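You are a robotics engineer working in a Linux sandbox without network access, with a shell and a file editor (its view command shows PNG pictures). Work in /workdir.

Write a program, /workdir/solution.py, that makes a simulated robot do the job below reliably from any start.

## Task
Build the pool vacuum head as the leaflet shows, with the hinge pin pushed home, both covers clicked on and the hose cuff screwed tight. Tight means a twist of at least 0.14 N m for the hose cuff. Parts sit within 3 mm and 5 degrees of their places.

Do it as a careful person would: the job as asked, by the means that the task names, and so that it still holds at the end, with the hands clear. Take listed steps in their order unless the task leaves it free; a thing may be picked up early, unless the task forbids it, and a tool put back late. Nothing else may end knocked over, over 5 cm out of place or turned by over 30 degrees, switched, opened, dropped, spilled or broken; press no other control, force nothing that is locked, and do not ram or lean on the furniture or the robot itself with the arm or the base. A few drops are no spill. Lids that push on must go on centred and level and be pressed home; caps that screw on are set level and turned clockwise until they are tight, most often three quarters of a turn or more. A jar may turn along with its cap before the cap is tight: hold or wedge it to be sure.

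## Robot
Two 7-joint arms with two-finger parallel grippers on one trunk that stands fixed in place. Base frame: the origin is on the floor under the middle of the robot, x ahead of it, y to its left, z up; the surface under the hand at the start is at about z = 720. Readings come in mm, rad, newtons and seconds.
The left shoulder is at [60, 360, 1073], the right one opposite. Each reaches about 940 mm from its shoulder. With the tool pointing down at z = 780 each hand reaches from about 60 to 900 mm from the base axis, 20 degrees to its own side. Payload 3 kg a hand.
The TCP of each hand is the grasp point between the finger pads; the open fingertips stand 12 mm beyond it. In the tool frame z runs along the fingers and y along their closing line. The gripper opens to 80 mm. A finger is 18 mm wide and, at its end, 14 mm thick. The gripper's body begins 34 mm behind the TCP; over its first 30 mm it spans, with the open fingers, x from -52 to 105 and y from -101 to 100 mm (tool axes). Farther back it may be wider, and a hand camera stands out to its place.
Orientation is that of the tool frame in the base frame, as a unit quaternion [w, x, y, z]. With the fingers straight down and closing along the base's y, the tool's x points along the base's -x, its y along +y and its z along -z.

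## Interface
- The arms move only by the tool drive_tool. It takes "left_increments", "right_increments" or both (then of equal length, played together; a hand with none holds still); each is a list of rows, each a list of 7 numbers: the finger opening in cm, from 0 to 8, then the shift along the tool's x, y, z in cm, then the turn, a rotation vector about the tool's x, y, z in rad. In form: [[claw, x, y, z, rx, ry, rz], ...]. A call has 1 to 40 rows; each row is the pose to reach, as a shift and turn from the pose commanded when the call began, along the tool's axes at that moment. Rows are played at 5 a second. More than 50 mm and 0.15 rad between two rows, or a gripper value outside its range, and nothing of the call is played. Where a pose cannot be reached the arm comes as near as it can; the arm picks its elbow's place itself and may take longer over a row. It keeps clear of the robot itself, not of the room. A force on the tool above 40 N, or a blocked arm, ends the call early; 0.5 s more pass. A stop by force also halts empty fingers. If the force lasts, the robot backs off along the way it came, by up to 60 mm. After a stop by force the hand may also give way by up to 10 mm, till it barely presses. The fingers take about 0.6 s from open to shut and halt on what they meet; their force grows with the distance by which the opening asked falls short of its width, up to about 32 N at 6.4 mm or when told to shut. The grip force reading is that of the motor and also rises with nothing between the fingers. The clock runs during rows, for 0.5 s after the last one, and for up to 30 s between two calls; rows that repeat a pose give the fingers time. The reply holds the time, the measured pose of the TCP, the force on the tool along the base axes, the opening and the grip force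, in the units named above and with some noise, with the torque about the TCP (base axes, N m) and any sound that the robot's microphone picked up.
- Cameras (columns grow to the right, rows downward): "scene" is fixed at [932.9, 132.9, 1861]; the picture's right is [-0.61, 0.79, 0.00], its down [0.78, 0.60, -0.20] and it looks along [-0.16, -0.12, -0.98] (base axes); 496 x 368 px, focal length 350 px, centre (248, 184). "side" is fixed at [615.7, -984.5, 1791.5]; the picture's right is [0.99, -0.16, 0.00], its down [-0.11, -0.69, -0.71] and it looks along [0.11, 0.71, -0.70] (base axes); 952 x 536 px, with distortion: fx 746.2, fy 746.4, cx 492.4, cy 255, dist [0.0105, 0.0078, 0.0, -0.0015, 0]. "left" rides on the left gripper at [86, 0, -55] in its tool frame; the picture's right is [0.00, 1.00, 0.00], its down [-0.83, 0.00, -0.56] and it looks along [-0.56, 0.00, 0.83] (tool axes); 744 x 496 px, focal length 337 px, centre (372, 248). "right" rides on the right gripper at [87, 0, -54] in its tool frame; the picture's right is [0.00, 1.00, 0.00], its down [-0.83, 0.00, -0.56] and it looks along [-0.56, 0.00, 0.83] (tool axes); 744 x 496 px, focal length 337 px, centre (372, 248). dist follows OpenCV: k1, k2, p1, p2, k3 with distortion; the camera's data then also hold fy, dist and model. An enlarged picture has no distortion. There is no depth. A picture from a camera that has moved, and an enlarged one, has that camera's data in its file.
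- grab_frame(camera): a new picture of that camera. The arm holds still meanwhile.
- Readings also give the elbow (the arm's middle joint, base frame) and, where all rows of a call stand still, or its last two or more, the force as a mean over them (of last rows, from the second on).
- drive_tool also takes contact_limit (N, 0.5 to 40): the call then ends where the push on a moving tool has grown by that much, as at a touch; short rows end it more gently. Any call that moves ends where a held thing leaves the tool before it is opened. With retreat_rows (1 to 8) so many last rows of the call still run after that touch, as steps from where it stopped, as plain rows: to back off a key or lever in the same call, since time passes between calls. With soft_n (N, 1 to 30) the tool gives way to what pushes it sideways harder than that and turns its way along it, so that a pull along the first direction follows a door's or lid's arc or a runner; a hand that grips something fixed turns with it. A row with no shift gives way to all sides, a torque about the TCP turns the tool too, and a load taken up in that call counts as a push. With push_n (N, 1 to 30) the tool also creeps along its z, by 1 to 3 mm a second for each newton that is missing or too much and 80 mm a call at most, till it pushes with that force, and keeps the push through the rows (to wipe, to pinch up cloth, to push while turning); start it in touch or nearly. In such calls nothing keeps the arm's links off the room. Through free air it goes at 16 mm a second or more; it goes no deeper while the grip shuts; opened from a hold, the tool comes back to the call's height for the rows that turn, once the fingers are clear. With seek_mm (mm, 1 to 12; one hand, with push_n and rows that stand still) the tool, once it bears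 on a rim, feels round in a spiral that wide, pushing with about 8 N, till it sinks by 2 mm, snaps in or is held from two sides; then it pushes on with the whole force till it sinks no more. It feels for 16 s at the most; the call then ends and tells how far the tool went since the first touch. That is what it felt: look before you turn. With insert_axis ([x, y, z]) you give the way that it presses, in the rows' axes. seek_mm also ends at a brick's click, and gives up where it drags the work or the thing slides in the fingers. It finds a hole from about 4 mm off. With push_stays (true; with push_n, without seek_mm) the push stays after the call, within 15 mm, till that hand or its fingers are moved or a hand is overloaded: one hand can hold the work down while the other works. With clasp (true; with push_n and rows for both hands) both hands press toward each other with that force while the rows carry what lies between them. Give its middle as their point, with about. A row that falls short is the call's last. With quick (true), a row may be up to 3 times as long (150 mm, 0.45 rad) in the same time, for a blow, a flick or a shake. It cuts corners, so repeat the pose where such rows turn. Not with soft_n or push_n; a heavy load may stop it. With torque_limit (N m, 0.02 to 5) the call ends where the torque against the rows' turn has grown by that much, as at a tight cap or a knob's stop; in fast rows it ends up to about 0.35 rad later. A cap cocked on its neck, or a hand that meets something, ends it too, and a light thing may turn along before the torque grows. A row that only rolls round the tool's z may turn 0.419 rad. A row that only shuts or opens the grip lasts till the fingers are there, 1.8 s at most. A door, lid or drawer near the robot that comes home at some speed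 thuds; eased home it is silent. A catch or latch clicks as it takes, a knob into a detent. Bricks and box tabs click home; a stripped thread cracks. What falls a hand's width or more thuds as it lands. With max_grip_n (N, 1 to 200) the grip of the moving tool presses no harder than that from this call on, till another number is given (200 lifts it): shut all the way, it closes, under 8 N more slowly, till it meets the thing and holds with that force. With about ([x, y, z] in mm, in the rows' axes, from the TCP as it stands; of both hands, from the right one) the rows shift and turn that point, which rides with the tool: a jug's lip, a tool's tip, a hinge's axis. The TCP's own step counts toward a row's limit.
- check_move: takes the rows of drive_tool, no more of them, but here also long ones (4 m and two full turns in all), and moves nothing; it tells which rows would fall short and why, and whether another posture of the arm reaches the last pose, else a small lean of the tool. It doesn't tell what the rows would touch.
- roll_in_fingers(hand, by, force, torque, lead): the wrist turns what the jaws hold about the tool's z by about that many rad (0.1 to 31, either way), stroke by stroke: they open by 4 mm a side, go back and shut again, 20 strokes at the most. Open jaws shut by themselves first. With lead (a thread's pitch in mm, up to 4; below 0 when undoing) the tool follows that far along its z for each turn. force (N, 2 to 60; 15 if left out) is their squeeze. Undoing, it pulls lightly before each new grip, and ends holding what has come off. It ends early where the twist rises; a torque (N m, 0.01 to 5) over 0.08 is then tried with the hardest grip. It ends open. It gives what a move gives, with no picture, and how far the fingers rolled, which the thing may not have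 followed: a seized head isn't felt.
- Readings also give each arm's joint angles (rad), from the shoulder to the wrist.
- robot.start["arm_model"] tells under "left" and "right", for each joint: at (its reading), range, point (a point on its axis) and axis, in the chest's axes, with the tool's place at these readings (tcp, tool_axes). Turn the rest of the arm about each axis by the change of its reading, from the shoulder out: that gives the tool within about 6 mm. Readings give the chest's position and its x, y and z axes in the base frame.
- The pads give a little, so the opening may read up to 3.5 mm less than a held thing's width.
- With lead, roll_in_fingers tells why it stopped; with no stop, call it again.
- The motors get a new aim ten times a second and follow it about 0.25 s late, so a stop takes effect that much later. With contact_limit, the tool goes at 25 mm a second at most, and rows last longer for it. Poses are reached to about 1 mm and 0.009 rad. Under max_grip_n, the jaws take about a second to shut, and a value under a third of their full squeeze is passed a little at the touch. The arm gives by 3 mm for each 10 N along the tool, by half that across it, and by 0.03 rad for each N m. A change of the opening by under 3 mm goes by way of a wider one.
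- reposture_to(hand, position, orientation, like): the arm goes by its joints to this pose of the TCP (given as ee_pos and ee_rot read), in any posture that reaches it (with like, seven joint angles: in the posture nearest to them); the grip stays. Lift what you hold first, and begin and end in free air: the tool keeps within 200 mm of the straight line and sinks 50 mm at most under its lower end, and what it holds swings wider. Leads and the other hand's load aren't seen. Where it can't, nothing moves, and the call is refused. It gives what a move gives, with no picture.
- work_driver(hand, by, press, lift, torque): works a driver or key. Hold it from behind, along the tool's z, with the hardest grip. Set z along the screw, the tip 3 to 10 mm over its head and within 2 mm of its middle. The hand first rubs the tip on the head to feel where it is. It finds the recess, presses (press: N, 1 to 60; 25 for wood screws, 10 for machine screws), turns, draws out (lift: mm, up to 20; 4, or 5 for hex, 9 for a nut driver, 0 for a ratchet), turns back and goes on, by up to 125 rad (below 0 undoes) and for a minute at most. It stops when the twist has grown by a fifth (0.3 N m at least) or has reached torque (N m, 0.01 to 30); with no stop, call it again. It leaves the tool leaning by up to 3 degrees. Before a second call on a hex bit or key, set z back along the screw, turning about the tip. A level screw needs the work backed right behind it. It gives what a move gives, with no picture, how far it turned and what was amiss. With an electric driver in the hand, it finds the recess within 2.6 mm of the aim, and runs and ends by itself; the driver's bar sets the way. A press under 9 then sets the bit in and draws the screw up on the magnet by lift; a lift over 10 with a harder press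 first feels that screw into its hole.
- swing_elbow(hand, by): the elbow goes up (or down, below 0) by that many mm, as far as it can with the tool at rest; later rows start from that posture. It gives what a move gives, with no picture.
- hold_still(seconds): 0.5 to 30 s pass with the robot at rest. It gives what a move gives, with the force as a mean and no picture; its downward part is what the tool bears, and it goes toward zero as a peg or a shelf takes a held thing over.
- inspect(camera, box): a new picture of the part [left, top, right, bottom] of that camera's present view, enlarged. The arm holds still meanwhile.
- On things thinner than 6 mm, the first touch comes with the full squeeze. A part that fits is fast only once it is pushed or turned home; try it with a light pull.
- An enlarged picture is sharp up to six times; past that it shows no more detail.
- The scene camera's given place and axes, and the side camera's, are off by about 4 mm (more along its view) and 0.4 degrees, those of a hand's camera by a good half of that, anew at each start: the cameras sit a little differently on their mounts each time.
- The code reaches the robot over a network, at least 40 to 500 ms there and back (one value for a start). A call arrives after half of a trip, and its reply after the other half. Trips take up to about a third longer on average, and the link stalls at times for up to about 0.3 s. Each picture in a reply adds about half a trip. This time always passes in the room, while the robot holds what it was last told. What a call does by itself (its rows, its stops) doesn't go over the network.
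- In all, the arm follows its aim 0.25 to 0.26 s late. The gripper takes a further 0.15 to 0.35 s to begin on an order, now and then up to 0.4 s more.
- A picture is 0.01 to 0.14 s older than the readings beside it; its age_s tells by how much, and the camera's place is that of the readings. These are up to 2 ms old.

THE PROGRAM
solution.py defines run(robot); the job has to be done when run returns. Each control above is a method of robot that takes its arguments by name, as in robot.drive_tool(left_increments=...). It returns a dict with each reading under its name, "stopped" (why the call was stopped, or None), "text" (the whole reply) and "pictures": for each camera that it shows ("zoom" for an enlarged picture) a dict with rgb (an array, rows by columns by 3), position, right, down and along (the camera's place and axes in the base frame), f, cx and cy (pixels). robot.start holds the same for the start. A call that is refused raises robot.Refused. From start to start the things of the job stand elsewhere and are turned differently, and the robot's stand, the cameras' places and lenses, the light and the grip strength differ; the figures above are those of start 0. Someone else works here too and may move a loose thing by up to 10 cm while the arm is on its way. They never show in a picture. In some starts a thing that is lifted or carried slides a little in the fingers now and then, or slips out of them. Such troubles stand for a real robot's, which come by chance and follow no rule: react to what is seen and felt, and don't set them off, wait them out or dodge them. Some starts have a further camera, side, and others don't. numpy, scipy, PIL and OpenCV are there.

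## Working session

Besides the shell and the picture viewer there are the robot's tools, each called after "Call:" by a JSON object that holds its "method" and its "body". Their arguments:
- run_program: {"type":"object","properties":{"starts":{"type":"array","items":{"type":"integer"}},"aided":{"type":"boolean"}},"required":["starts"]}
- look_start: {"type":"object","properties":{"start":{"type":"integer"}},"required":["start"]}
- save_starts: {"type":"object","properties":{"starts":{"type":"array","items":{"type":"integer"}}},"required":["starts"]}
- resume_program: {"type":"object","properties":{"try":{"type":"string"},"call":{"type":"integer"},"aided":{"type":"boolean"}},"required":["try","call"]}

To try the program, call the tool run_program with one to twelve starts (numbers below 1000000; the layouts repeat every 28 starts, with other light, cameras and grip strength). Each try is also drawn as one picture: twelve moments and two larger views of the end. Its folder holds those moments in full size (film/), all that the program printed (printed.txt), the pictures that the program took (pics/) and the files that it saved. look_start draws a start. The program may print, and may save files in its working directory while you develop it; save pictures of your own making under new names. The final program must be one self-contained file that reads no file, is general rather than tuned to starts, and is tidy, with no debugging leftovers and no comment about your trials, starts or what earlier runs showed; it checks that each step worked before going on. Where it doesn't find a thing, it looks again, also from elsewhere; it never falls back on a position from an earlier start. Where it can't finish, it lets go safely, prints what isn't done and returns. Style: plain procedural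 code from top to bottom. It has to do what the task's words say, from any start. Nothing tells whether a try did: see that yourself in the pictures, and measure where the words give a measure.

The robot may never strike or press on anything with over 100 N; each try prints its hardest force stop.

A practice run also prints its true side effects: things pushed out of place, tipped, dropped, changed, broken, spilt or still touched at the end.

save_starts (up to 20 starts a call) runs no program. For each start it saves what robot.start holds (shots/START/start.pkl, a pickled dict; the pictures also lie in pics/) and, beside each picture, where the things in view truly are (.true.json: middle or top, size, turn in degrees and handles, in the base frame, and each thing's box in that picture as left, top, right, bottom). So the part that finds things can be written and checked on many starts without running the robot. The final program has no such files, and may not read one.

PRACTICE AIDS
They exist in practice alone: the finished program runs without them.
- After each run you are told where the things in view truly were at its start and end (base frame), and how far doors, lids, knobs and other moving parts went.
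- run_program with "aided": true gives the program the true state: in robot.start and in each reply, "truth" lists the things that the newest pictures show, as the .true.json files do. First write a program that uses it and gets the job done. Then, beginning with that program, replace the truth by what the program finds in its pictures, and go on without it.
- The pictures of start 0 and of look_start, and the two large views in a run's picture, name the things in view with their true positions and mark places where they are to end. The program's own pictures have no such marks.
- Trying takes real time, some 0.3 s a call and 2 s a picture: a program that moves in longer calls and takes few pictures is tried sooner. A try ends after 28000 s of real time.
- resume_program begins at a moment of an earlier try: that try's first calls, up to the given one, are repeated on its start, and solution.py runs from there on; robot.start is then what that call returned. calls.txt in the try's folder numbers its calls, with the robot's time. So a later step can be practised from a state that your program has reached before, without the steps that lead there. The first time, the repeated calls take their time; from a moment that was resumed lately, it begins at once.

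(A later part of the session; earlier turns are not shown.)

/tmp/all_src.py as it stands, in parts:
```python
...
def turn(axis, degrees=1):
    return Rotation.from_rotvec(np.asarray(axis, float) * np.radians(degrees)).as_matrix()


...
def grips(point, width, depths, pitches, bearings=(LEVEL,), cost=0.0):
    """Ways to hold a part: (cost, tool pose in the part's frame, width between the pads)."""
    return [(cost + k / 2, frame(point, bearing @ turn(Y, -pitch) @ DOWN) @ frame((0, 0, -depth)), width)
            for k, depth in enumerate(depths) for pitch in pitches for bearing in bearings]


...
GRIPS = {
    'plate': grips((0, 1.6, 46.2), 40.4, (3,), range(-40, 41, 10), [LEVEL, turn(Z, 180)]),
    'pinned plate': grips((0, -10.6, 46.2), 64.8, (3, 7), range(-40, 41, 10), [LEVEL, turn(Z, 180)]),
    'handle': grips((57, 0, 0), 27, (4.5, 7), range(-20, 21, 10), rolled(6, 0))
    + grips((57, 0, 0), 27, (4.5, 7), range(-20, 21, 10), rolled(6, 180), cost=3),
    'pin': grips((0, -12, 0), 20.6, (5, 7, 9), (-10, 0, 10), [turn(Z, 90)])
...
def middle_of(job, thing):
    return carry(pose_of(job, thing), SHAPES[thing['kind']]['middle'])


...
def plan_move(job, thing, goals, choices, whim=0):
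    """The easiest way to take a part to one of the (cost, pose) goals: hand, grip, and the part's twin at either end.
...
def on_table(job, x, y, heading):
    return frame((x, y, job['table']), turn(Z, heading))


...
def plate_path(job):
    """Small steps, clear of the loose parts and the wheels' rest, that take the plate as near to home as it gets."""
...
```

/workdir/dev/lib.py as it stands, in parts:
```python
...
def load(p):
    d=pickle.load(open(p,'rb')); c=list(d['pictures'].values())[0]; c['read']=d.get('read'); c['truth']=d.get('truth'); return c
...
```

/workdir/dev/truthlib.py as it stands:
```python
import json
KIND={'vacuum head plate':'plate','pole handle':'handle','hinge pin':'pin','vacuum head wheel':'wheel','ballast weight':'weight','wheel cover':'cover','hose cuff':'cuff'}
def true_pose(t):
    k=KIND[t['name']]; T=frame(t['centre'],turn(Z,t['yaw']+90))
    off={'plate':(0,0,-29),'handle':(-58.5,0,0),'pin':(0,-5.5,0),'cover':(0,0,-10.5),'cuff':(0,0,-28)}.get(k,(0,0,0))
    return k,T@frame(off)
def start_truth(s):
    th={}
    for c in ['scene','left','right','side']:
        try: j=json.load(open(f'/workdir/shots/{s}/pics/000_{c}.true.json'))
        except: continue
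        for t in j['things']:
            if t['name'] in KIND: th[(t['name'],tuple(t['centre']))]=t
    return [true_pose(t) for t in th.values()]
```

```bash
cd /workdir && cat dev/wrap.py dev/mk.sh dev/before.py dev/odd.sh; sed -n 270,360p src/a_shapes.py
```

```text
# ================================================================ development wrapper
import pickle as _pk, time as _time, traceback as _tb
np.set_printoptions(suppress=True, precision=1, linewidth=200)
_KIND = {'vacuum head plate':'plate','pole handle':'handle','hinge pin':'pin','vacuum head wheel':'wheel','ballast weight':'weight','wheel cover':'cover','hose cuff':'cuff'}
_S = {'n': 0, 'calls': 0, 'depth': 0, 'truth': None, 'log': open('log.txt', 'w'), 't0': _time.time()}
def _log(*a):
    print('  ' * _S['depth'] + ' '.join(str(x) for x in a), file=_S['log'], flush=True)
class _Robot:
    def __init__(s, r): s.r = r; s.start = r.start; s.Refused = r.Refused
    def __getattr__(s, name):
        def call(**kw):
            _S['calls'] += 1
            rep = getattr(s.r, name)(**kw)
            if name == 'grab_frame':
                _S['shot'] = rep['pictures'][kw['camera']]; _S['truth'] = rep.get('truth'); _S['n'] += 1
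            elif name == 'drive_tool':
                h = 'left' if 'left_increments' in kw else 'right'
                extra = [l for l in rep['text'].split('\n') if not l.startswith(('stopped', 'stops so', 'left_', 'right_', 'chest', 'time_s', 'right joints', 'left joints'))]
                _log('c%d t%.0f' % (_S['calls'], rep['time_s']), h[0], len(kw[h + '_increments']), rep[h + '_ee_pos'], 'gap', rep[h + '_finger_gap'], 'F', rep[h + '_force'], 'Tz', rep[h + '_wrist_torque'][2],
                     {k: v for k, v in kw.items() if 'incr' not in k} or '', 'STOP ' + rep['stopped'].split(':')[-1][:40] if rep['stopped'] else '', extra or '')
            else: _log('c%d' % _S['calls'], name, kw, rep['text'].replace('\n', ' | ')[:700])
            return rep
        return call
def _trace(name, show=lambda *a, **k: '', out=lambda r: r):
    f = globals()[name]
    def g(*a, **k):
        _log('>', name, show(*a, **k)); _S['depth'] += 1
        try: r = f(*a, **k)
        finally: _S['depth'] -= 1
        _log('<', name, out(r)); return r
    globals()[name] = g
_tp = take_picture
def take_picture(job, hand):
    p = _tp(job, hand); p['n'] = _S['n']; p['truth'] = _S['truth']
    shot = {k: v for k, v in _S['shot'].items() if k != 'rgb'}
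    cv2.imwrite('p%03d.png' % p['n'], _S['shot']['rgb'][..., ::-1])
    state = {k: v for k, v in job.items() if k not in ('robot', 'reading')}
    state['reading'] = {k: v for k, v in job['reading'].items() if k not in ('pictures', 'truth', 'arm_model')}
    _pk.dump({'hand': hand, 'shot': shot, 'job': state, 'truth': _S['truth'], 'call': _S['calls']}, open('p%03d.pkl' % p['n'], 'wb'))
    return p
_fe = fit_edges
_S['tries'] = []
def fit_edges(pictures, kind, pose, spread, others, *a, **k):
    r = _fe(pictures, kind, pose, spread, others, *a, **k); _S['fit'] = r; _S['tries'].append(r); _S['pics'] = pictures
    return r
def _truth_error(pic, kind, pose):
    if not pic.get('truth'): return ''
    c = SHAPES[kind]['middle'] if kind != 'plate' else np.array([0, 0, 29.])
    d = [carry(pose, c) - t['centre'] for t in pic['truth'] if _KIND.get(t['name']) == kind]
    return 'true_err %s' % min(d, key=np.linalg.norm) if d else 'no truth'
_me = measure
_fits = []
def measure(job, pictures, thing, spread, *a, **k):
    before = pose_of(job, thing); others = others_than(job, thing); kind = thing['kind']; _S['tries'] = []
    ok = _me(job, pictures, thing, spread, *a, **k); pose = pose_of(job, thing) if ok else _S['fit'][0]
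    col = max(colour_share(p, kind, pose, others) for p in pictures)
    _fits.append({'n': [p['n'] for p in pictures], 'kind': kind, 'before': before, 'pose': pose, 'spread': spread, 'others': others, 'args': a, 'on': thing['on'], 'ok': ok})
    _log('p%s' % [p['n'] for p in pictures], kind, thing['on'], 'OK' if ok else 'FAIL', 'share', '/'.join('%.2f%s' % (r[1], '*' * np.allclose(r[0], pose)) for r in _S['tries']), 'col %.2f' % col, 'moved', offset(before, pose),
         ('place %s' % offset(np.eye(4), thing['place'])[:3]) if thing['on'] == 'plate' else '', _truth_error(pictures[0], kind, pose))
    return ok
_ftu = fit_tumbled
def fit_tumbled(job, pictures, *a):
    r = _ftu(job, pictures, *a); _S['tumbles'].append(r); _S['tpics'] = pictures; return r
_ft = find_tumbled
def find_tumbled(job, kind, spot, guesses=()):
    n = len(job['things']); _S['tumbles'] = []; others = others_than(job, None); t0 = _time.time()
    _log('> find_tumbled', kind, spot); _S['depth'] += 1
    try: _ft(job, kind, spot, guesses)
    finally: _S['depth'] -= 1
    ok = len(job['things']) > n; tries = _S['tumbles']; _S['pics'] = _S.get('tpics')
    if tries:
        pose = pose_of(job, job['things'][-1]) if ok else max(tries, key=lambda r: r[1])[0]
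        _fits.append({'n': [p['n'] for p in _S['pics']], 'kind': kind, 'before': pose, 'pose': pose, 'others': others, 'on': 'tumbled', 'ok': ok})
        _log('< find_tumbled', ok, [p['n'] for p in _S['pics']], '/'.join('%.2f%s' % (r[1], '*' * np.allclose(r[0], pose)) for r in tries), offset(np.eye(4), pose), _truth_error(_S['pics'][0], kind, pose), '%.0fs' % (_time.time() - t0))
def _things(job): return 'lacking %s ' % lacking(job) + ' '.join('%s%s' % (t['kind'], middle_of(job, t).round().astype(int)) for t in things_on(job, 'table'))
def _plan(p): return p and '%s cost %.1f grip %s' % (p['hand'], p['cost'], offset(frame(rotation=DOWN), p['grip']))
_trace('survey', out=lambda r: _things(_S['job']))
_trace('calibrate', lambda job, hand: hand, lambda r: (r, round(_S['fit'][1], 2), _S['job']['table'], [offset(_S['job']['listed mount'][h], _S['job']['mount'][h]).round(2).tolist() for h in SIDE]))
_gr = grasp
def grasp(job, plan):
    _log('plan', plan['thing']['kind'], middle_of(job, plan['thing']), _plan(plan)); return _gr(job, plan)
_trace('install', lambda job, kind, seat, whim: (kind, seat, whim, 'real %.0f s' % (_time.time() - _S['t0'])))
for _n in ('shift_plate', 'grasp', 'line_up', 'push_in', 'put_in', 'give_up', 'set_down', 'make_way', 'leave', 'screw_tight', 'inspect', 'find_plate', 'catch_up'):
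    if _n in globals(): _trace(_n)
_be = begin
def begin(robot):
    _S['job'] = _be(robot); _S['job']['listed mount'] = dict(_S['job']['mount']); return _S['job']
_run = run
def run(robot):
    try: _run(_Robot(robot))
    except Exception: _log(_tb.format_exc()); raise
    finally:
        _pk.dump(_fits, open('fits.pkl', 'wb'))
        print('pictures', _S['n'], 'calls', _S['calls'], 'real', round(_time.time() - _S['t0']), 'failed fits', sum(not f['ok'] for f in _fits), {k: open('log.txt').read().count(v) for k, v in dict(drops='left the tool', surveys='> survey', inspects='> inspect', installs='> install', aside='> make_way', pushes='> push_in', giveup='> give_up', short='out of reach', repost='reposture_to', tumbled='> find_tumbled').items()})

# injected drops, for testing the recovery only
import os as _os
_DROP = globals().get('_DROP', {})
_rng = np.random.default_rng()
def _drop(job, plan, shift):
    hand = plan['hand']; a = job['aim'][hand]; _log('INJECT drop', plan['thing']['kind'], shift)
    job['gap'][hand] = min(80, plan['width'] + 25)
    drive(job, hand, [a] * 2 + [frame(shift * k / 3) @ a for k in (1, 2, 3)] + [frame(shift) @ a] * 2); move(job, hand, raised(job['aim'][hand], 40)); set_fingers(job, hand, 0)
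_lu = line_up
def line_up(job, plan, seat):
    k = plan['thing']['kind']
    if 'plate' in _DROP.get(k, ()):
        _DROP[k].remove('plate'); hand = plan['hand']
        move(job, hand, frame([*_rng.normal(size=2) * 15, 10]) @ job['aim'][hand]); _drop(job, plan, np.r_[_rng.normal(size=2) * 10, 10]); return False
    return _lu(job, plan, seat)
_li = lift
def lift(job, plan):
    ok = _li(job, plan); k = plan['thing']['kind']
    if ok and 'table' in _DROP.get(k, ()):
        _DROP[k].remove('table'); hand = plan['hand']
        move(job, hand, raised(job['aim'][hand], _rng.uniform(10, 45)) @ spin(unit(_rng.normal(size=3)), 12)); _drop(job, plan, np.r_[_rng.normal(size=2) * 25, 20]); return False
    return ok
cd /workdir; (cat src/[a-y]_*.py; echo; echo "$1"; cat dev/wrap.py) > solution.py; python -c "import ast;ast.parse(open('solution.py').read())"
import sys,glob,os,numpy as np,cv2
rows=[]
for arg in sys.argv[1:]:
    run,n=arg.split(':'); fs=sorted(f for f in glob.glob('/workdir/runs/%s/pics/*.png'%run) if f.endswith(('left.png','right.png')))
    k=next(i for i,f in enumerate(fs) if os.path.basename(f).startswith(n)); row=[]
    for f in fs[max(0,k-5):k]+fs[k:k+0]:
        im=cv2.resize(cv2.imread(f)[30:430,90:654],(282,200),interpolation=cv2.INTER_AREA); cv2.putText(im,run[-4:]+' '+os.path.basename(f)[:5],(2,12),0,.42,(0,255,255),1); row.append(im)
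    rows.append(np.hstack(row))
cv2.imwrite('/workdir/m0.png',np.vstack(rows))
# odd.sh RUN: the unusual lines of a log, briefly
grep -v "^ *c[0-9]* t.*[0-9]\] *\({[^}]*}\)* *$" /workdir/runs/$1/log.txt | grep "False\|FAIL\|left the tool\|> install\|> make_way\|> give_up\|find_tumbled\|out of reach" | grep -v "FAIL share 0.00\|> find_tumbled" | sed 's/^ *//; s/, .real [0-9]* s.)//; s/> install (/I /; s/ F \[.*STOP//; s/ moved.*//' | cut -c1-${2:-110} | awk '/^I /{if(p)n++; p=$0; next} {if(p)print p; p=""; print "   " $0}'
    """Ways to hold a part: (cost, tool pose in the part's frame, width between the pads)."""
    return [(cost + k / 2, frame(point, bearing @ turn(Y, -pitch) @ DOWN) @ frame((0, 0, -depth)), width)
            for k, depth in enumerate(depths) for pitch in pitches for bearing in bearings]


def rolled(step, flip):
    return [turn(X, roll) @ turn(Z, flip) for roll in range(-90, 90, step)]


def symmetries(*turns):
    """The turns that leave a part looking the same, from (axis, number of steps round it)."""
    found = np.eye(4)[None]
    for axis, count in turns:
        found = np.array([spin(axis, 360 * k / count) @ twin for k in range(count) for twin in found])
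    return found


# The seats on the plate, in the leaflet's order.
SEATS = {'handle': [(0, 0, 46.2)],
         'pin': [(0, -19, 46.2)],
         'wheel': [(55, 100, 22.6), (55, -100, 22.6), (-55, 100, 22.6), (-55, -100, 22.6)],
         'weight': [(0, -131, 22), (0, -69, 22), (0, 69, 22), (0, 131, 22)],
         'cover': [(0, -100, 32.1), (0, 100, 32.1)],
         'cuff': [(-52, 0, 37.2)]}
# From its seat: where a part starts its way in, and where it is let go.
ENTRY = {'handle': 26 * Z, 'pin': -40 * Y, 'wheel': 33 * Z, 'weight': 9 * Z, 'cover': 16 * Z, 'cuff': 8 * Z}
RELEASE = {'handle': 0 * Z, 'pin': 0 * Y, 'wheel': 5.5 * Z, 'weight': 2.5 * Z, 'cover': 0 * Z, 'cuff': 0 * Z}
# Going in: how far past that place the hand aims, the force that stops it, and how far short the seat holds the part.
PRESS = {'handle': (1, 4, 2), 'pin': (1, 5, 22), 'wheel': (0, 4, 3), 'weight': (0, 4, 1.8), 'cover': (5, 10, 7),
         'cuff': (2, 4, 1.8)}
THREAD = 7   # how far the cuff sinks as it is screwed on
PRESSED = ('pin', 'cover')
TWINS = {'plate': symmetries(), 'handle': symmetries((X, 2)), 'pin': symmetries((Y, 90)),
         'wheel': symmetries((Y, 45), (Z, 2)), 'weight': symmetries((X, 2), (Z, 2)), 'cover': symmetries((Z, 2)),
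         'cuff': symmetries((Z, 24))}
AXES = {'pin': Y, 'wheel': Y, 'cuff': Z}
GRIPS = {
    'plate': grips((0, 1.6, 46.2), 40.4, (3,), range(-40, 41, 10), [LEVEL, turn(Z, 180)]),
    'pinned plate': grips((0, -10.6, 46.2), 64.8, (3, 7), range(-40, 41, 10), [LEVEL, turn(Z, 180)]),
    'handle': grips((57, 0, 0), 27, (4.5, 7), range(-20, 21, 10), rolled(6, 0))
    + grips((57, 0, 0), 27, (4.5, 7), range(-20, 21, 10), rolled(6, 180), cost=3),
    'pin': grips((0, -12, 0), 20.6, (5, 7, 9), (-10, 0, 10), [turn(Z, 90)])
    + grips((0, -12, 0), 20.6, (5, 7, 9), (-10, 0, 10), [turn(Z, -90)], cost=4),
    'wheel': grips((0, 0, 0), 20, (19,), (0,)),
    'weight': grips((0, 0, 0), 20, (11,), range(-25, 26, 5))
    + grips((0, 0, 0), 56, (11, 5), range(-25, 26, 5), [turn(Z, 90)], cost=3),
    'cover': grips((0, 0, 20.5), 14, (0,), range(-25, 26, 5)),
    'cuff': grips((0, 0, 43), 38, (0,), range(-20, 21, 10))}
# Further ways to hold a part, good only for setting it aside.
SPARE_GRIPS = {
    'handle': [grip for along in (57, 100) for grip in
               grips((along, 0, 0), 27, (4.5, 8), range(-40, 41, 20), rolled(10, 0) + rolled(10, 180), cost=2)],
    'pin': [grip for along, width, cost in ((-12, 20.6, 2), (14, 8, 5), (28, 8, 5)) for grip in
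            grips((0, along, 0), width, (5, 9), range(-90, 91, 15), [turn(Z, 90), turn(Z, -90)], cost)]
    + [grip for aside in (-5, 0, 5) for grip in grips((aside, 5.5, 0), 59, (5,), (0,), [LEVEL, turn(Z, 180)], 8)],
    'wheel': grips((0, 0, 0), 20, (24,), (0,)) + grips((0, 0, 0), 44, (0, 7), range(-80, 81, 10), [turn(Z, 90)], 3)
    + grips((0, 16, 0), 8, (8.5, 11), (-105, -90, -75), [turn(Z, 90)], 8),
    'weight': [grip for along in (-18, 0, 18) for width, roll in ((20, 0), (16, 90)) for grip in
               grips((along, 0, 0), width, (11, 14, 17), range(-90, 90, 10), [turn(X, roll)])]
    + grips((0, 0, 0), 56, (11, 5), range(-90, 90, 5), [turn(Z, 90)], cost=3),
    'cover': grips((-12, 0, 20.5), 14, (0,), range(-50, 51, 5), [LEVEL, turn(Z, 180)]),
    'cuff': [grip for height, width in ((43, 38), (30, 38), (9, 46)) for grip in
             grips((0, 0, height), width, (0, 6), range(-180, 180, 15), cost=2)]}
# The fingertips just over a cover's flat top, from where they can slide it along the table.
TOUCHES = [touch for x in (-72, 0, 72) for touch in
           grips((x, 29, 21), 0, (0,), range(-45, 46, 5), [turn(Z, heading) for heading in range(0, 360, 30)])]
# The turn on the table after which a part looks the same.
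PERIODS = {'plate': 360, 'handle': 360, 'pin': 360, 'wheel': 180, 'weight': 180, 'cover': 180, 'cuff': 1}
```

```bash
cd /workdir && sh dev/mk.sh && python dev/before.py 049_start2114:015 049_start2114:048 049_start2114:071
```

```text
(no output)
```

Call:
{"method": "run_program", "body": {"starts": [2114], "aided": true}}

```text
start 2114: the program ran to its end; ended at 727 s after 438 calls; force stops 0; side effects: none; picture: runs/050_start2114/film.png
truly, at the start (base frame, mm): vacuum head plate middle [801.0, 50.0, 749.0], turned -97.0 degrees; pole handle middle [692.0, -164.0, 733.0], turned -74.0 degrees; hinge pin middle [586.0, -208.0, 730.0], turned -92.0 degrees; vacuum head wheel middle [815.0, -195.0, 748.0], turned -65.0 degrees; ballast weight middle [652.0, 472.0, 728.0], turned -97.0 degrees; vacuum head wheel middle [841.0, -249.0, 748.0], turned -65.0 degrees; ballast weight middle [684.0, 379.0, 728.0], turned -83.0 degrees; vacuum head wheel middle [864.0, -304.0, 748.0], turned -65.0 degrees; ballast weight middle [622.0, 208.0, 728.0], turned -104.0 degrees; vacuum head wheel middle [892.0, -357.0, 748.0], turned -65.0 degrees; ballast weight middle [644.0, 314.0, 728.0], turned -92.0 degrees; wheel cover middle [827.0, 445.0, 730.0], turned -80.0 degrees; wheel cover middle [856.0, 308.0, 730.0], turned -92.0 degrees; hose cuff middle [709.0, -254.0, 748.0], turned -74.0 degrees; wheel rest middle [853.0, -277.0, 725.0], turned -65.0 degrees; slotted lateral middle [761.0, -552.0, 734.0], turned -87.0 degrees
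truly, at the end (base frame, mm): vacuum head plate middle [660.0, -8.0, 749.0], turned -99.0 degrees; pole handle middle [718.0, -18.0, 766.0], turned -99.0 degrees; hinge pin middle [658.0, -23.0, 766.0], turned -99.0 degrees; vacuum head wheel middle [700.0, -116.0, 743.0], turned -98.0 degrees; ballast weight middle [640.0, -139.0, 742.0], turned -99.0 degrees; vacuum head wheel middle [730.0, 81.0, 743.0], turned -99.0 degrees; ballast weight middle [651.0, -77.0, 742.0], turned -99.0 degrees; vacuum head wheel middle [620.0, 98.0, 743.0], turned -99.0 degrees; ballast weight middle [670.0, 60.0, 742.0], turned -98.0 degrees; vacuum head wheel middle [591.0, -100.0, 743.0], turned -98.0 degrees; ballast weight middle [680.0, 121.0, 742.0], turned -98.0 degrees; wheel cover middle [645.0, -107.0, 763.0], turned -98.0 degrees; wheel cover middle [675.0, 90.0, 763.0], turned -98.0 degrees; hose cuff middle [609.0, -1.0, 778.0], turned 127.0 degrees; slotted lateral middle [761.0, -552.0, 734.0], turned -87.0 degrees; slotted lateral middle [751.0, -618.0, 734.0], turned -92.0 degrees
pictures 136 calls 438 real 827 failed fits 1 {'drops': 0, 'surveys': 2, 'inspects': 3, 'installs': 15, 'aside': 0, 'pushes': 20, 'giveup': 1, 'short': 2, 'repost': 0, 'tumbled': 1}
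```

View /workdir/m0.png

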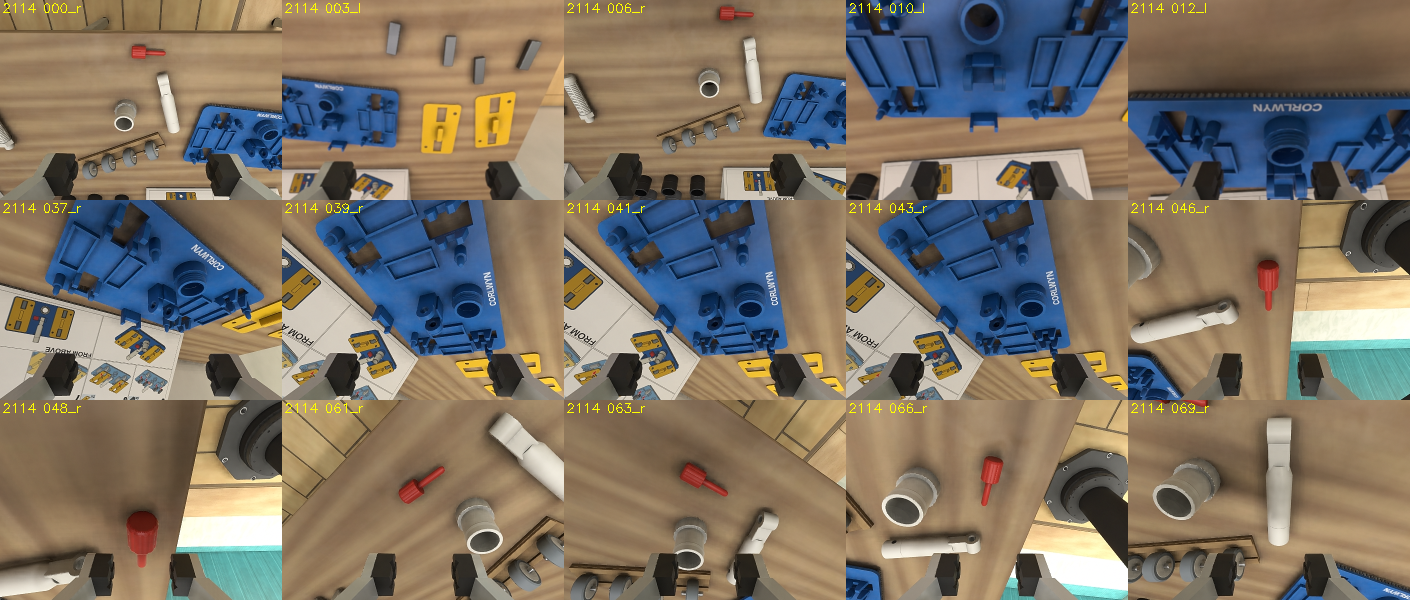

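```bash
cd /workdir && cat dev/far.py; sed -n 120,262p src/a_shapes.py
```

```text
exec(open('/workdir/dev/env.py').read())
from multiprocessing import Pool
import copy
base=pickle.load(open('/workdir/runs/045_start2088/p030.pkl','rb'))['job']
def state(upto, skip):
    job=copy.deepcopy(base); job['plate']['place']=on_table(job,658,-12,0); job['plate']['on']='table'; job['things']=[job['plate']]
    for kind,seats in SEATS.items():
        for s in seats:
            if (kind,s)!=skip: job['things'].append({'kind':kind,'on':'plate','place':frame(s),'pressed':True})
        if kind==upto: break
    return job
def far(a):
    x,y,h=a; job=state('cover',('cover',SEATS['cover'][1])); c={'kind':'cover','on':'table','place':on_table(job,x,y,h)}; job['things'].append(c)
    goal=pose_of(job,job['plate'])@frame(SEATS['cover'][1]); t=time.time()
    if plan_move(job,c,[(0,goal)],GRIPS['cover']): return 'G'
    if plan_aside(job,c,0): return 'A'
    t=time.time(); p=plan_move(job,c,[(0,frame(-80*X)@c['place'])],TOUCHES)
    return ('d%02d'%np.degrees(np.arccos(-p['grip'][2,2])) if p else '---')+('!' if time.time()-t>5 else '')
if __name__=='__main__':
  with Pool(os.cpu_count()) as P:
    for y in (220,300,380,460,510):
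        for h in (-25,0,25):
            xs=range(880,1021,20); print(y,h,' '.join('%d:%-4s'%(x,r) for x,r in zip(xs,P.map(far,[(x,y,h) for x in xs]))),flush=True)
    for along, radius in profile:
        add_ring(shape, origin + along * axis, axis, radius)
    for (t0, r0), (t1, r1) in zip(profile, profile[1:]):
        if t1 > t0:
            a, b, out = origin + t0 * axis, origin + t1 * axis, spokes(axis, 16)
            shape['cones'].append((a, b, r0, r1))
            shape['hulls'].append(np.vstack([a + r0 * out, b + r1 * out]))


def add_sheet(shape, half_x, half_y, corner, z0, z1, windows):
    """A flat piece with round corners and a grid of windows (x0, x1, y0, y1)."""
    quarter = [(half_x - corner + corner * np.cos(a), half_y - corner + corner * np.sin(a))
               for a in np.linspace(0, np.pi / 2, 5)]
    half = quarter + [(-x, y) for x, y in quarter[::-1]]
    rim = half + [(-x, -y) for x, y in half]
    for z in (z0, z1):
        add_loop(shape, np.array([(x, y, z) for x, y in rim]))
        for window in windows:
            add_loop(shape, rectangle(*window, z))
    xs = [-half_x, *sorted({x for window in windows for x in window[:2]}), half_x]
    ys = [-half_y, *sorted({y for window in windows for y in window[2:]}), half_y]
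    for y0, y1 in zip(ys[::2], ys[1::2]):
        corners = [(x, y) for x, y in rim if y0 - 0.01 < y < y1 + 0.01]
        corners += [(x, y) for x in (-half_x, half_x) for y in (y0, y1) if abs(y) < half_y]
        add_prism(shape, [(x, y, z0) for x, y in corners], (z1 - z0) * Z, False)
    for (y0, y1), (x0, x1) in product(zip(ys[1::2], ys[2::2]), zip(xs[::2], xs[1::2])):
        add_box(shape, x0, x1, y0, y1, z0, z1, False)


def finish(shape):
    """Adds the pieces' bounding planes, their corners and a skin of points on their faces."""
    chance = np.random.default_rng(0)
    hulls = [ConvexHull(corners) for corners in shape['hulls']]
    triangles = np.vstack([hull.points[hull.simplices] for hull in hulls])
    areas = np.linalg.norm(np.cross(triangles[:, 1] - triangles[:, 0], triangles[:, 2] - triangles[:, 0]), axis=1) / 2
    chosen = triangles[chance.choice(len(areas), int(areas.sum() / (2 * shape['spacing']) ** 2), p=areas / areas.sum())]
    shape['skin'] = np.einsum('nk,nkj->nj', chance.dirichlet((1, 1, 1), len(chosen)), chosen)
    shape['planes'] = [np.unique(hull.equations.round(4), axis=0) for hull in hulls]
    shape['points'], shape['tangents'] = np.array(shape['points']), np.array(shape['tangents'])
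    shape['corners'] = np.vstack(shape['hulls'])
    shape['middle'] = (shape['corners'].min(0) + shape['corners'].max(0)) / 2
    shape['radius'] = np.linalg.norm(shape['corners'] - shape['middle'], axis=1).max()
    return shape


def plate_shape():
    """The origin is on the table under the middle; x runs from the port to the handle's rest."""
    shape, top = new_shape(3), 14.1
    slots = list(product((-55, 55), (-100, 100)))
    add_sheet(shape, 90, 150, 14, 9.3, top, [(x - 23.6, x + 23.6, y - 11.3, y + 11.3) for x, y in slots])
    prong = [(4.6, top), (17.75, top), (12, 31.9), (6.25, 31.9), (4.6, 28.8)]
    for (x, y), side in product(slots, (-1, 1)):
        add_box(shape, x - 4.6, x + 4.6, y + side * 11.3, y + side * 18, top, 18.5)
        for end in (-1, 1):
            add_prism(shape, [(x + end * along, y + side * 11.3, z) for along, z in prong], side * 6.7 * Y)
    for y in (-131, -69, 69, 131):
        for side in (-1, 1):
            add_box(shape, -31.7, 31.7, y + side * 11, y + side * 13.65, top, 19.9, False)
            add_box(shape, side * 29, side * 31.7, y - 13.65, y + 13.65, top, 19.9, False)
        for z, (half_x, half_y) in product((top, 19.9), ((29, 11), (31.7, 13.65))):
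            add_loop(shape, rectangle(-half_x, half_x, y - half_y, y + half_y, z))
    for peg in ((-60, -67, 0), (60, -133, 0), (60, 67, 0), (-60, 133, 0)):
        add_lathe(shape, peg, Z, [(top, 6.45), (32.1, 6.45), (32.1, 3.95), (41, 3.95), (44.9, 2.2)])
    add_lathe(shape, (-52, 0, 0), Z, [(top, 21), (29.7, 21), (29.7, 17.76), (41.2, 17.76), (41.2, 14.5)])
    add_lathe(shape, (0, 0, 46.2), Y, [(-18.5, 4.5), (-18.5, 12), (-11, 12)])
    add_lathe(shape, (0, 0, 46.2), Y, [(11, 12), (21.7, 12)])
    for side in (-1, 1):
        add_box(shape, -11.8, 11.8, side * 11, side * 18.5, top, 44, False)
        add_box(shape, 78.4, 87.7, side * 14.7, side * 19.3, top, 43.9)
    add_box(shape, -14.3, 11.7, -11, 11, top, 34.9)
    add_box(shape, -14.3, -12, -11, 11, 34.9, 41, False)
    add_box(shape, 78.4, 87.7, -14.7, 14.7, top, 32.3)
    return finish(shape)


def handle_shape():
    """The origin is the middle of the eye; x runs along the tube and y through the eye."""
    shape = new_shape(2)
    add_lathe(shape, (0, 0, 0), Y, [(-10, 6.2), (-10, 11), (10, 11), (10, 6.2)])
    add_box(shape, 7, 34, -10, 10, -6.5, 6.5)
    add_lathe(shape, (0, 0, 0), X, [(28, 9), (40, 13.5), (103, 13.5), (128, 13.5)])
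    return finish(shape)


def pin_shape():
    """The origin is where the head meets the shaft, which runs along y."""
    shape = new_shape(1.5)
    add_lathe(shape, (0, 0, 0), Y, [(-24, 9.2), (-22.3, 10.4), (0, 10.4), (0, 3.9), (32, 3.9), (35, 2.3)])
    return finish(shape)


def wheel_shape():
    shape = new_shape(2)
    half = [(8, 22), (10, 20), (10, 16), (10, 4), (19, 4)]
    add_lathe(shape, (0, 0, 0), Y, [(-along, radius) for along, radius in half[::-1]] + half)
    return finish(shape)


def weight_shape():
    shape = new_shape(2)
    add_box(shape, -27.8, 27.8, -9.8, 9.8, -7.8, 7.8)
    return finish(shape)


def cover_shape():
    """The origin is the middle of the underside."""
    shape = new_shape(3)
    add_sheet(shape, 86, 46, 9.5, 0, 4, [(x - 22.5, x + 22.5, -11.6, 11.6) for x in (-55, 55)])
    for end in (-1, 1):
        add_ring(shape, (end * 60, -end * 33, 4), Z, 4.7)
    add_box(shape, -21.5, 21.5, -7, 7, 4, 21)
    return finish(shape)


def cuff_shape():
    """The origin is the middle of the nut's mouth."""
    shape = new_shape(2)
    add_lathe(shape, (0, 0, 0), Z, [(0, 23), (17.5, 23), (17.5, 19), (45, 19.3), (56, 19), (56, 15.45)])
    return finish(shape)


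def rest_shape():
    """The length of the wooden rest that lies under one wheel."""
    shape = new_shape(1.5)
    add_box(shape, -26, 26, -30, 30, 0, 10)
    return finish(shape)


@lru_cache
def hand_shape(gap):
    """The gripper in its tool frame: fingers, body, the box on its back, camera and wrist."""
    shape = new_shape(20)
    for side in (-1, 1):
        add_box(shape, -9, 9, side * gap / 2, side * (gap / 2 + 14), -10, 12)
        root = [(6, -8), (14, -4), (28, -27), (28, -40), (12, -40)]
        add_prism(shape, [(-10.5, side * (gap / 2 + out), z) for out, z in root], 21 * X)
    add_box(shape, -24, 24, -101, 101, -105, -35)
    add_box(shape, -53, -24, -19, 19, -105, -48)
    add_prism(shape, [(24, -15, -90), (96, -15, -45), (107, -15, -67), (24, -15, -110)], 30 * Y)
    add_box(shape, -50, 50, -90, 90, -240, -105)
    return finish(shape)
```

```bash
cd /workdir && cat src/c_move.py; cat dev/mkmid.py
```

```text
# ---------------------------------------------------------------- Moving

ROW_UNITS = np.array([0.1, 0.1, 0.1, *np.radians([1, 1, 1])])
CLEAR_HEIGHT = 75
GIVE = 0.3   # mm by which the arm yields to a newton along the tool


def from_shoulder(job, hand, points):
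    return points - job['chest'] - SHOULDER * (1, SIDE[hand], 1)


def wrist_roll(job, hand, poses):
    """The tool's heading, and how far that is from the middle of the wrist's range."""
    way = from_shoulder(job, hand, poses[..., :3, 3])
    heading = np.degrees(np.arctan2(-poses[..., 1, 0] - poses[..., 0, 1], poses[..., 1, 1] - poses[..., 0, 0]))
    middle = np.degrees(np.arctan2(way[..., 1], way[..., 0])) - 45 * SIDE[hand]
    roll = (heading - middle + 180) % 360 - 180
    return middle + roll, roll


def strain(job, hand, poses):
    """How awkward each tool pose is for the arm; infinite where it is out of reach."""
    way = from_shoulder(job, hand, poses[..., :3, 3] - 207 * poses[..., :3, 2])
    outward = np.sum(unit(way[..., :2]) * poses[..., :2, 2], -1)
    along = np.sum(way * poses[..., :3, 2], -1)
    stretch = np.hypot(along, np.sqrt(np.maximum(np.sum(way ** 2, -1) - along ** 2, 0)) - 88)
    lean = np.degrees(np.arccos(np.clip(-poses[..., 2, 2], -1, 1)))
    roll = abs(wrist_roll(job, hand, poses)[1])
    cost = (lean / 20) ** 2 + (roll / 90) ** 2 + (np.maximum(stretch - 680, 0) / 15) ** 2
    return np.where((stretch > 708) | (lean > 55) | (outward > 0.68) | (roll > 150), np.inf, cost)


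def glide(job, hand, start, end, step=40):
    """The poses on a straight way from start to end, turning the way round that the wrist can."""
    ends = []
    for pose in (start, end):
        heading = wrist_roll(job, hand, pose)[0]
        lean = Rotation.from_matrix(pose[:3, :3] @ DOWN @ turn(Z, -heading)).as_rotvec(degrees=True)
        ends.append(np.r_[pose[:3, 3], lean, heading])
    change = ends[1] - ends[0]
    count = int(max(np.linalg.norm(change[:3]) / step, (np.linalg.norm(change[3:6]) + abs(change[6])) / 7)) + 1
    return [frame(at[:3], turn(at[3:6]) @ turn(Z, at[6]) @ DOWN) for at in np.linspace(*ends, count + 1)[1:]]


def rows_for(job, hand, poses):
    rows = [[job['gap'][hand] / 10, *(offset(job['aim'][hand], pose) * ROW_UNITS)] for pose in poses]
    return {hand + '_increments': np.round(rows, 5).tolist()}


def drive(job, hand, poses, **options):
    """Plays the poses, and keeps track of the pose that the arm aims at. Tells whether it got to the end."""
    for first in range(0, len(poses), 24):
        some = glide(job, hand, job['aim'][hand], poses[first], 48) + poses[first + 1:first + 24]
        job['reading'] = job['robot'].drive_tool(**rows_for(job, hand, some), **options)
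        job['tool'][hand] = tool_pose(job['reading'], hand)
        missed = offset(some[-1], job['tool'][hand])
        settled = first + 24 >= len(poses)
        stopped = job['reading']['stopped'] or 'out of reach' in job['reading']['text']
        trust = 1 if stopped or 'push_n' in options or np.linalg.norm(missed[:3]) > 2.5 and settled else 0.5
        job['aim'][hand] = nudged(some[-1], trust * missed)
        if 'push_n' in options:
            job['aim'][hand] = raised(job['aim'][hand], -GIVE * job['reading'][hand + '_force'][2])
        if stopped:
            return False
    return True


def move(job, hand, goal, step=40, **options):
    return drive(job, hand, glide(job, hand, job['aim'][hand], goal, step) + [goal] * 2, **options)


def lifted_clear(job, hand, pose):
    """The pose, raised till the hand and what it holds are above everything on the table."""
    held = [carry(thing['place'], SHAPES[thing['kind']]['corners']) for thing in things_on(job, hand)]
    points, table = carry(pose, np.vstack([hand_shape(80)['corners'], *held])), job['table']
    return raised(pose, max(0, table + CLEAR_HEIGHT - points[:, 2].min(), 5 - headroom(points, table).min()))


def way_over(job, hand, stops):
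    """The poses that lead up from the first stop, over everything on the table, and down to the last."""
    line = stops[:1] + [pose for a, b in zip(stops, stops[1:]) for pose in glide(job, hand, a, b, 35)]
    corners = [stops[0], *(lifted_clear(job, hand, pose) for pose in line), stops[-1]]
    return [pose for a, b in zip(corners, corners[1:]) if apart(a, b).max() > 0.01
            for pose in glide(job, hand, a, b, 45)]


def travel(job, hand, *stops):
    return drive(job, hand, way_over(job, hand, [job['aim'][hand], *stops]) + [stops[-1]] * 2)


def park(job, hand):
    """Takes the hand to its own side: back beside the trunk, or over the table if it holds something."""
    rest = frame((620 if things_on(job, hand) else 450, 420 * SIDE[hand], job['table'] + 280), DOWN)
    if apart(job['aim'][hand], rest).max() > 20:
        travel(job, hand, rest)


def unwind(job, hand):
    """Returns an arm whose elbow has drifted aside to the posture that it started in, where the robot allows."""
    robot = job['robot']
    if abs(job['reading'][hand + '_joint angles'][2]) > 0.7 and not things_on(job, hand):
        park(job, hand)
        with suppress(robot.Refused):
            job['reading'] = robot.reposture_to(hand=hand, position=list(job['reading'][hand + '_ee_pos']),
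                                                orientation=list(job['reading'][hand + '_ee_rot']),
                                                like=job['posture'][hand])
            job['aim'][hand] = job['tool'][hand] = tool_pose(job['reading'], hand)


def make_room(job, hand):
    """Gets one arm ready for work, and the other out of its way."""
    park(job, 'left' if hand == 'right' else 'right')
    unwind(job, hand)


def set_fingers(job, hand, gap):
    """Opens or shuts the fingers, and gives the gap that they come to."""
    job['gap'][hand] = min(gap, 80)
    drive(job, hand, [job['aim'][hand]] * 4)
    return job['reading'][hand + '_finger_gap']


def view_of(job, hand, target, distance, heading=0, pitch=0):
    """The tool pose from which the camera sees the target, a little above the picture's middle."""
    rotation, mount = turn(Z, heading) @ turn(Y, -pitch) @ DOWN, job['mount'][hand]
    return frame(target - rotation @ carry(mount, distance * unit(np.array([0, -0.15, 1]))), rotation)


def look_round(job, target, distance):
    """Close pictures of a spot from up to three sides, by the hand on its side."""
    hand, pictures = 'left' if target[1] > 0 else 'right', []
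    make_room(job, hand)
    for heading in (-70, 0, 70):
        views = [lifted_clear(job, hand, view_of(job, hand, target, distance + extra, heading - 30 * SIDE[hand], pitch))
                 for pitch, extra in ((0, 0), (20, 70))]
        views = [view for view in views if strain(job, hand, view) < np.inf]
        if views:
            travel(job, hand, views[0])
            pictures.append(take_picture(job, hand))
    return pictures
# mkmid.py X Y HEADING N: solution.py that goes on from a plate at X Y HEADING with the first N seats filled
import sys,glob
x,y,h,n=map(float,sys.argv[1:5])
src=''.join(open(f).read() for f in sorted(glob.glob('/workdir/src/[a-y]_*.py')))
i=src.index("    find_all(job)\n    job['rest']"); j=src.index("    for hand in SIDE:\n        if not any(calibrate")
src=src[:i]+"    for hand in SIDE:\n        move(job, hand, raised(job['aim'][hand], 40))\n    take_round(job, SURVEYS[0])\n"+src[j:]
src+='''

_b0 = begin
def begin(robot):
    class R: start = {**robot.hold_still(seconds=0.5), 'pictures': {h: robot.grab_frame(camera=h)['pictures'][h] for h in SIDE}}
    job = _b0(R); job['robot'] = robot; job['begun'] = True
    job['posture'] = {'left': [0.115, -0.113, 0.086, 2.482, 0.014, 0.773, 0.19], 'right': [0.26, 0.07, 0.089, 2.066, -0.007, 1.005, 0.353]}
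    job['plate']['place'] = on_table(job, %f, %f, %f)
    job['things'] = [job['plate']] + [{'kind': k, 'on': 'plate', 'place': frame(s), 'pressed': True} for k in SEATS for s in SEATS[k]][:%d]
    return job
'''%(x,y,h,n)
open('/workdir/solution.py','w').write(src+open('/workdir/dev/wrap.py').read())
```

```bash
cd /workdir && cat dev/env.py; grep -n "def headroom" -A14 src/*.py; cat > dev/farplate.py <<'E'
exec(open('/workdir/dev/env.py').read())
from multiprocessing import Pool
import copy
base=pickle.load(open('/workdir/runs/050_start2114/p003.pkl','rb'))['job']
PORT=grips((-52,0,36),35.5,(3,6),range(-40,41,10),[turn(Z,h) for h in range(0,360,15)])
def far(a):
    x,y,h=a; job=copy.deepcopy(base); job['plate']['place']=on_table(job,x,y,h)
    path=plate_path(job); out='%3d'%len(path)
    for ch in (GRIPS['plate'],PORT):
        t=time.time(); p=plan_move(job,job['plate'],[(0,path[-1])],ch)
        out+=' %s%02d/%02d'%(p['hand'][0],np.degrees(np.arccos(-p['grip'][2,2])),p['cost']) if p else ' ------'
    return out
if __name__=='__main__':
  print([(t['kind'],middle_of(base,t).round()) for t in base['things']])
  with Pool(os.cpu_count()) as P:
    for y in (-10,55,110):
        for h in (-25,-7,25):
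            xs=range(830,951,30); print(y,h,' | '.join('%d:%-4s'%(x,r) for x,r in zip(xs,P.map(far,[(x,y,h) for x in xs]))),flush=True)
E
python dev/farplate.py; grep -h "" /dev/null; head -40 runs/050_start2114/log.txt | cut -c1-200
```

```text
import pickle,time,json,sys,glob,os
from PIL import Image
SRC=''.join(open(f).read() for f in sorted(glob.glob('/workdir/src/[a-y]_*.py')))
exec(compile(SRC,'/tmp/all_src.py','exec')); open('/tmp/all_src.py','w').write(SRC)
exec(open('/workdir/dev/truthlib.py').read())
np.set_printoptions(suppress=True,precision=2,linewidth=200)
def given(shot): return frame(shot['position'],Rotation.from_matrix(np.c_[shot['right'],shot['down'],shot['along']]).as_matrix())
class Fake:
    def __init__(s,start): s.start=start
    def grab_frame(s,camera): return {'pictures':{camera:s.shot}}
def replay(job,hand,shot,read):
    job['robot'].shot=shot; job['reading']=read; p=take_picture(job,hand); p['rgb']=shot['rgb']; return p
def draw(pic,things,scale=2,colors=None):
    im=cv2.resize(np.ascontiguousarray(pic['rgb']),None,fx=scale,fy=scale,interpolation=cv2.INTER_CUBIC)
    for i,t in enumerate(things):
        pts,_=visible_edges(pic,t['kind'],t['pose'],t.get('others',[]))
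        c=t.get('c',(0,255,0))
        for u,v in ((project(pic,carry(t['pose'],pts))+0.5)*scale-0.5): cv2.circle(im,(int(u*8+.5),int(v*8+.5)),6,c,-1,cv2.LINE_AA,3)
        if 'label' in t and len(pts):
            u,v=project(pic,carry(t['pose'],SHAPES[t['kind']]['middle']))*scale; cv2.putText(im,t['label'],(int(u),int(v)),0,.45,(255,255,0),1,cv2.LINE_AA)
    return im
def err(kind,pose,truths):
    best=None
    m=SHAPES[kind]['middle']
    for k,T in truths:
        if k!=kind: continue
        d=carry(pose,m)-carry(T,m)
        if kind in AXES: a=np.degrees(np.arccos(min(1,abs((pose[:3,:3]@AXES[kind])@(T[:3,:3]@AXES[kind])))))
        else: a=min(apart(pose@t,T)[1] for t in TWINS[kind])
        if best is None or np.linalg.norm(d)<np.linalg.norm(best[0]): best=(d,a)
    return best
def load_pic(run,n):
    d=pickle.load(open(f'{run}/p{n:03d}.pkl','rb')); job=d['job']; job['robot']=Fake(None)
    shot=dict(d['shot'],rgb=cv2.imread(f'{run}/p{n:03d}.png')[...,::-1].copy())
    pic=replay(job,d['hand'],shot,job['reading']); pic['truth']=d['truth']; pic['call']=d['call']
    return job,pic
def fits(run): return pickle.load(open(f'{run}/fits.pkl','rb'))
src/b_see.py:12:def headroom(points, table):
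src/b_see.py-13-    """How far points are above the table, and above the leaflet and stock that stand behind the parts."""
src/b_see.py-14-    x, y, z = np.moveaxis(points, -1, 0)
src/b_see.py-15-    return z - table - 1.4 * np.maximum(x - np.where(abs(y - 50) < 290, 940, 1000), 0)
src/b_see.py-16-
src/b_see.py-17-
src/b_see.py-18-def tool_pose(reading, hand):
src/b_see.py-19-    return frame(reading[hand + '_ee_pos'], Rotation.from_quat(np.roll(reading[hand + '_ee_rot'], -1)).as_matrix())
src/b_see.py-20-
src/b_see.py-21-
src/b_see.py-22-def listed_camera(shot):
src/b_see.py-23-    return frame(shot['position'], Rotation.from_matrix(np.c_[shot['right'], shot['down'], shot['along']]).as_matrix())
src/b_see.py-24-
src/b_see.py-25-
src/b_see.py-26-def take_picture(job, hand):
[('plate', array([800.,  51., 754.])), ('weight', array([648., 311., 728.])), ('weight', array([688., 376., 728.])), ('cuff', array([ 707., -253.,  748.])), ('cover', array([833., 443., 731.])), ('wheel', array([ 891., -357.,  746.])), ('wheel', array([ 839., -249.,  747.])), ('wheel', array([ 813., -194.,  747.])), ('cover', array([862., 303., 731.])), ('wheel', array([ 863., -304.,  747.])), ('weight', array([656., 469., 728.])), ('pin', array([ 584., -207.,  730.])), ('handle', array([ 691., -162.,  733.])), ('weight', array([624., 204., 728.]))]
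-10 -25 830: 42 l29/05 ------ | 860: 46 ------ ------ | 890: 48 ------ ------ | 920: 50 ------ ------ | 950: 54 ------ ------
-10 -7 830: 42 l29/06 ------ | 860: 61 r39/21 ------ | 890: 64 ------ ------ | 920: 53 ------ ------ | 950: 63 ------ ------
-10 25 830: 50 r29/04 ------ | 860: 44 r39/10 ------ | 890: 45 ------ ------ | 920: 49 ------ ------ | 950: 55 ------ ------
55 -25 830: 30 l20/02 ------ | 860: 36 l29/05 ------ | 890: 43 ------ ------ | 920: 48 ------ ------ | 950: 55 ------ ------
55 -7 830: 30 l20/02 ------ | 860: 36 l29/06 ------ | 890: 42 ------ ------ | 920: 60 ------ ------ | 950: 66 ------ ------
55 25 830: 42 l20/05 ------ | 860: 44 l39/15 ------ | 890: 47 ------ ------ | 920: 50 ------ ------ | 950: 55 ------ ------
110 -25 830: 34 l09/01 ------ | 860: 57 l20/03 ------ | 890: 50 l29/08 ------ | 920: 55 ------ ------ | 950: 67 ------ ------
110 -7 830: 30 l09/02 ------ | 860: 37 l20/03 ------ | 890: 42 l29/08 ------ | 920: 48 ------ ------ | 950: 66 ------ ------
110 25 830: 49 l20/03 ------ | 860: 53 l29/07 ------ | 890: 59 l39/24 ------ | 920: 63 ------ ------ | 950: 78 ------ ------
> survey 
  c1 t2 r 9 [449.6, -418.9, 998.9] gap 79.8 F [-0.3, 1.0, 0.0] Tz -0.02   
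  c2 t4 l 7 [640.9, 260.8, 1010.5] gap 80.2 F [0.5, 0.3, 0.1] Tz 0.01   
  c4 t7 r 10 [640.2, -261.0, 1009.3] gap 79.8 F [-0.1, -0.5, -0.4] Tz 0.01   
  > find_plate 
  < find_plate None
< survey lacking [] plate[800  51 754] weight[648 311 728] weight[688 376 728] cuff[ 707 -253  748] cover[833 443 731] wheel[ 891 -357  746] wheel[ 839 -249  747] wheel[ 813 -194  747] cover[862 303 7
> shift_plate 
  > grasp 
    plan plate [800.4  50.7 753.7] left cost 1.5 grip [  0.5   1.6 -49.2   0.  -10.    0. ]
    c6 t19 r 10 [450.4, -420.6, 1001.2] gap 79.8 F [0.5, -0.3, 0.7] Tz 0.02   
    c7 t22 l 11 [799.3, 53.1, 871.4] gap 54.2 F [-0.1, 0.3, -0.5] Tz -0.03   
    p[3] plate table OK share 0.53* col 0.98 moved [ 3.  -3.4  0.2  0.3 -0.3  0.1]  true_err [ 1.7 -3.1  0.1]
    c9 t24 l 4 [802.0, 48.4, 799.9] gap 54.2 F [-0.3, -0.1, 0.3] Tz 0.02   
    p[4] plate table OK share 0.50* col 0.99 moved [ 0.1  0.6  0.3  0.2 -0.  -0. ]  true_err [ 1.9 -2.6  0.4]
    c11 t25 l 3 [802.4, 48.4, 801.2] gap 54.2 F [-0.2, -0.8, -0.4] Tz 0.0   
    c12 t28 l 3 [802.3, 49.5, 768.7] gap 54.2 F [1.0, -0.3, 0.4] Tz -0.01 {'contact_limit': 5}  
    c13 t29 l 4 [802.4, 49.5, 768.8] gap 40.5 F [-0.3, 0.4, 0.7] Tz 0.01   
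  < grasp True
  c14 t38 l 24 [718.3, 59.0, 769.1] gap 40.5 F [0.9, 0.5, -2.7] Tz -0.05 {'contact_limit': 12}  
  c15 t38 l 2 [719.5, 59.8, 769.3] gap 40.5 F [-1.9, 0.6, -1.1] Tz 0.12 {'contact_limit': 12}  
  c16 t40 l 4 [718.8, 60.0, 769.2] gap 54.7 F [1.0, -1.2, -0.5] Tz -0.04   
  c17 t42 l 6 [718.8, 59.4, 814.3] gap 54.7 F [-0.2, 0.3, -0.6] Tz -0.02   
  p[5] plate table OK share 0.45* col 0.99 moved [ 1.2 -1.7  0.2  0.1  0.  -0.1]  true_err [ 2.  -3.9  0.2]
< shift_plate True
> calibrate left
  c19 t44 l 6 [721.2, 101.5, 919.3] gap 54.7 F [-0.5, 0.0, 0.0] Tz -0.02   
  c21 t46 l 6 [672.2, 130.5, 878.3] gap 54.7 F [0.5, -0.1, -0.4] Tz 0.0   
  c23 t50 l 16 [735.0, 82.0, 883.4] gap 54.7 F [-0.2, 0.8, -1.0] Tz -0.02   
  c25 t52 l 15 [764.3, 72.9, 868.1] gap 54.7 F [-0.1, 0.8, -0.2] Tz 0.02   ['left hand out of reach, approached as far as the arm can: row 9 (row 9: the arm is stretched; short by 4.0 mm and 0.087 rad
  c27 t57 l 18 [747.6, 95.9, 883.4] gap 54.7 F [-0.7, -0.7, -0.5] Tz -0.01   
< calibrate (True, np.float64(0.72), np.float64(719.6209995894578), [[2.28, -2.4, 1.24, 0.07, 0.3, -0.21], [0.0, 0.0, 0.0, 0.0, 0.0, 0.0]])
> calibrate right
  c29 t63 l 17 [449.8, 419.6, 999.6] gap 54.7 F [0.9, 0.3, 0.5] Tz 0.01   
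  c30 t67 r 17 [668.1, 15.5, 919.2] gap 79.8 F [0.6, 0.5, 0.7] Tz 0.0   
  c32 t68 r 6 [617.8, -15.1, 878.4] gap 79.8 F [-0.6, 1.0, 0.2] Tz 0.01   
  c34 t72 r 16 [692.6, 18.4, 882.7] gap 79.8 F [0.0, 0.9, 0.2] Tz 0.03   
  c36 t75 r 15 [711.8, 36.7, 867.6] gap 79.8 F [-0.4, 1.0, 0.4] Tz 0.0   ['right hand out of reach, approached as far as the arm can: row 9 (row 9: the arm is stretched; short by 6.0 mm and 0.122 rad)
  c38 t79 r 18 [685.0, 35.7, 883.0] gap 79.8 F [-0.3, 0.5, -0.2] Tz 0.02   
< calibrate (True, np.float64(0.82), np.float64(719.5986301573687), [[2.28, -2.4, 1.24, 0.07, 0.3, -0.21], [-0.45, 1.27, 0.53, -0.1, -0.11, -0.2]])
```

```bash
cd /workdir && python -c "
import cv2,numpy as np
fs=['runs/049_start2114/pics/010_left.png','runs/049_start2114/pics/012_left.png','runs/049_start2114/pics/015_left.png','runs/050_start2114/p003.png','runs/050_start2114/p004.png','runs/050_start2114/p001.png']
ims=[cv2.resize(cv2.imread(f),(465,310),interpolation=cv2.INTER_AREA) for f in fs]
for f,im in zip(fs,ims): cv2.putText(im,f[5:],(2,12),0,.42,(0,255,255),1)
cv2.imwrite('m0.png',np.vstack([np.hstack(ims[:3]),np.hstack(ims[3:])]))"
```

```text
(no output)
```

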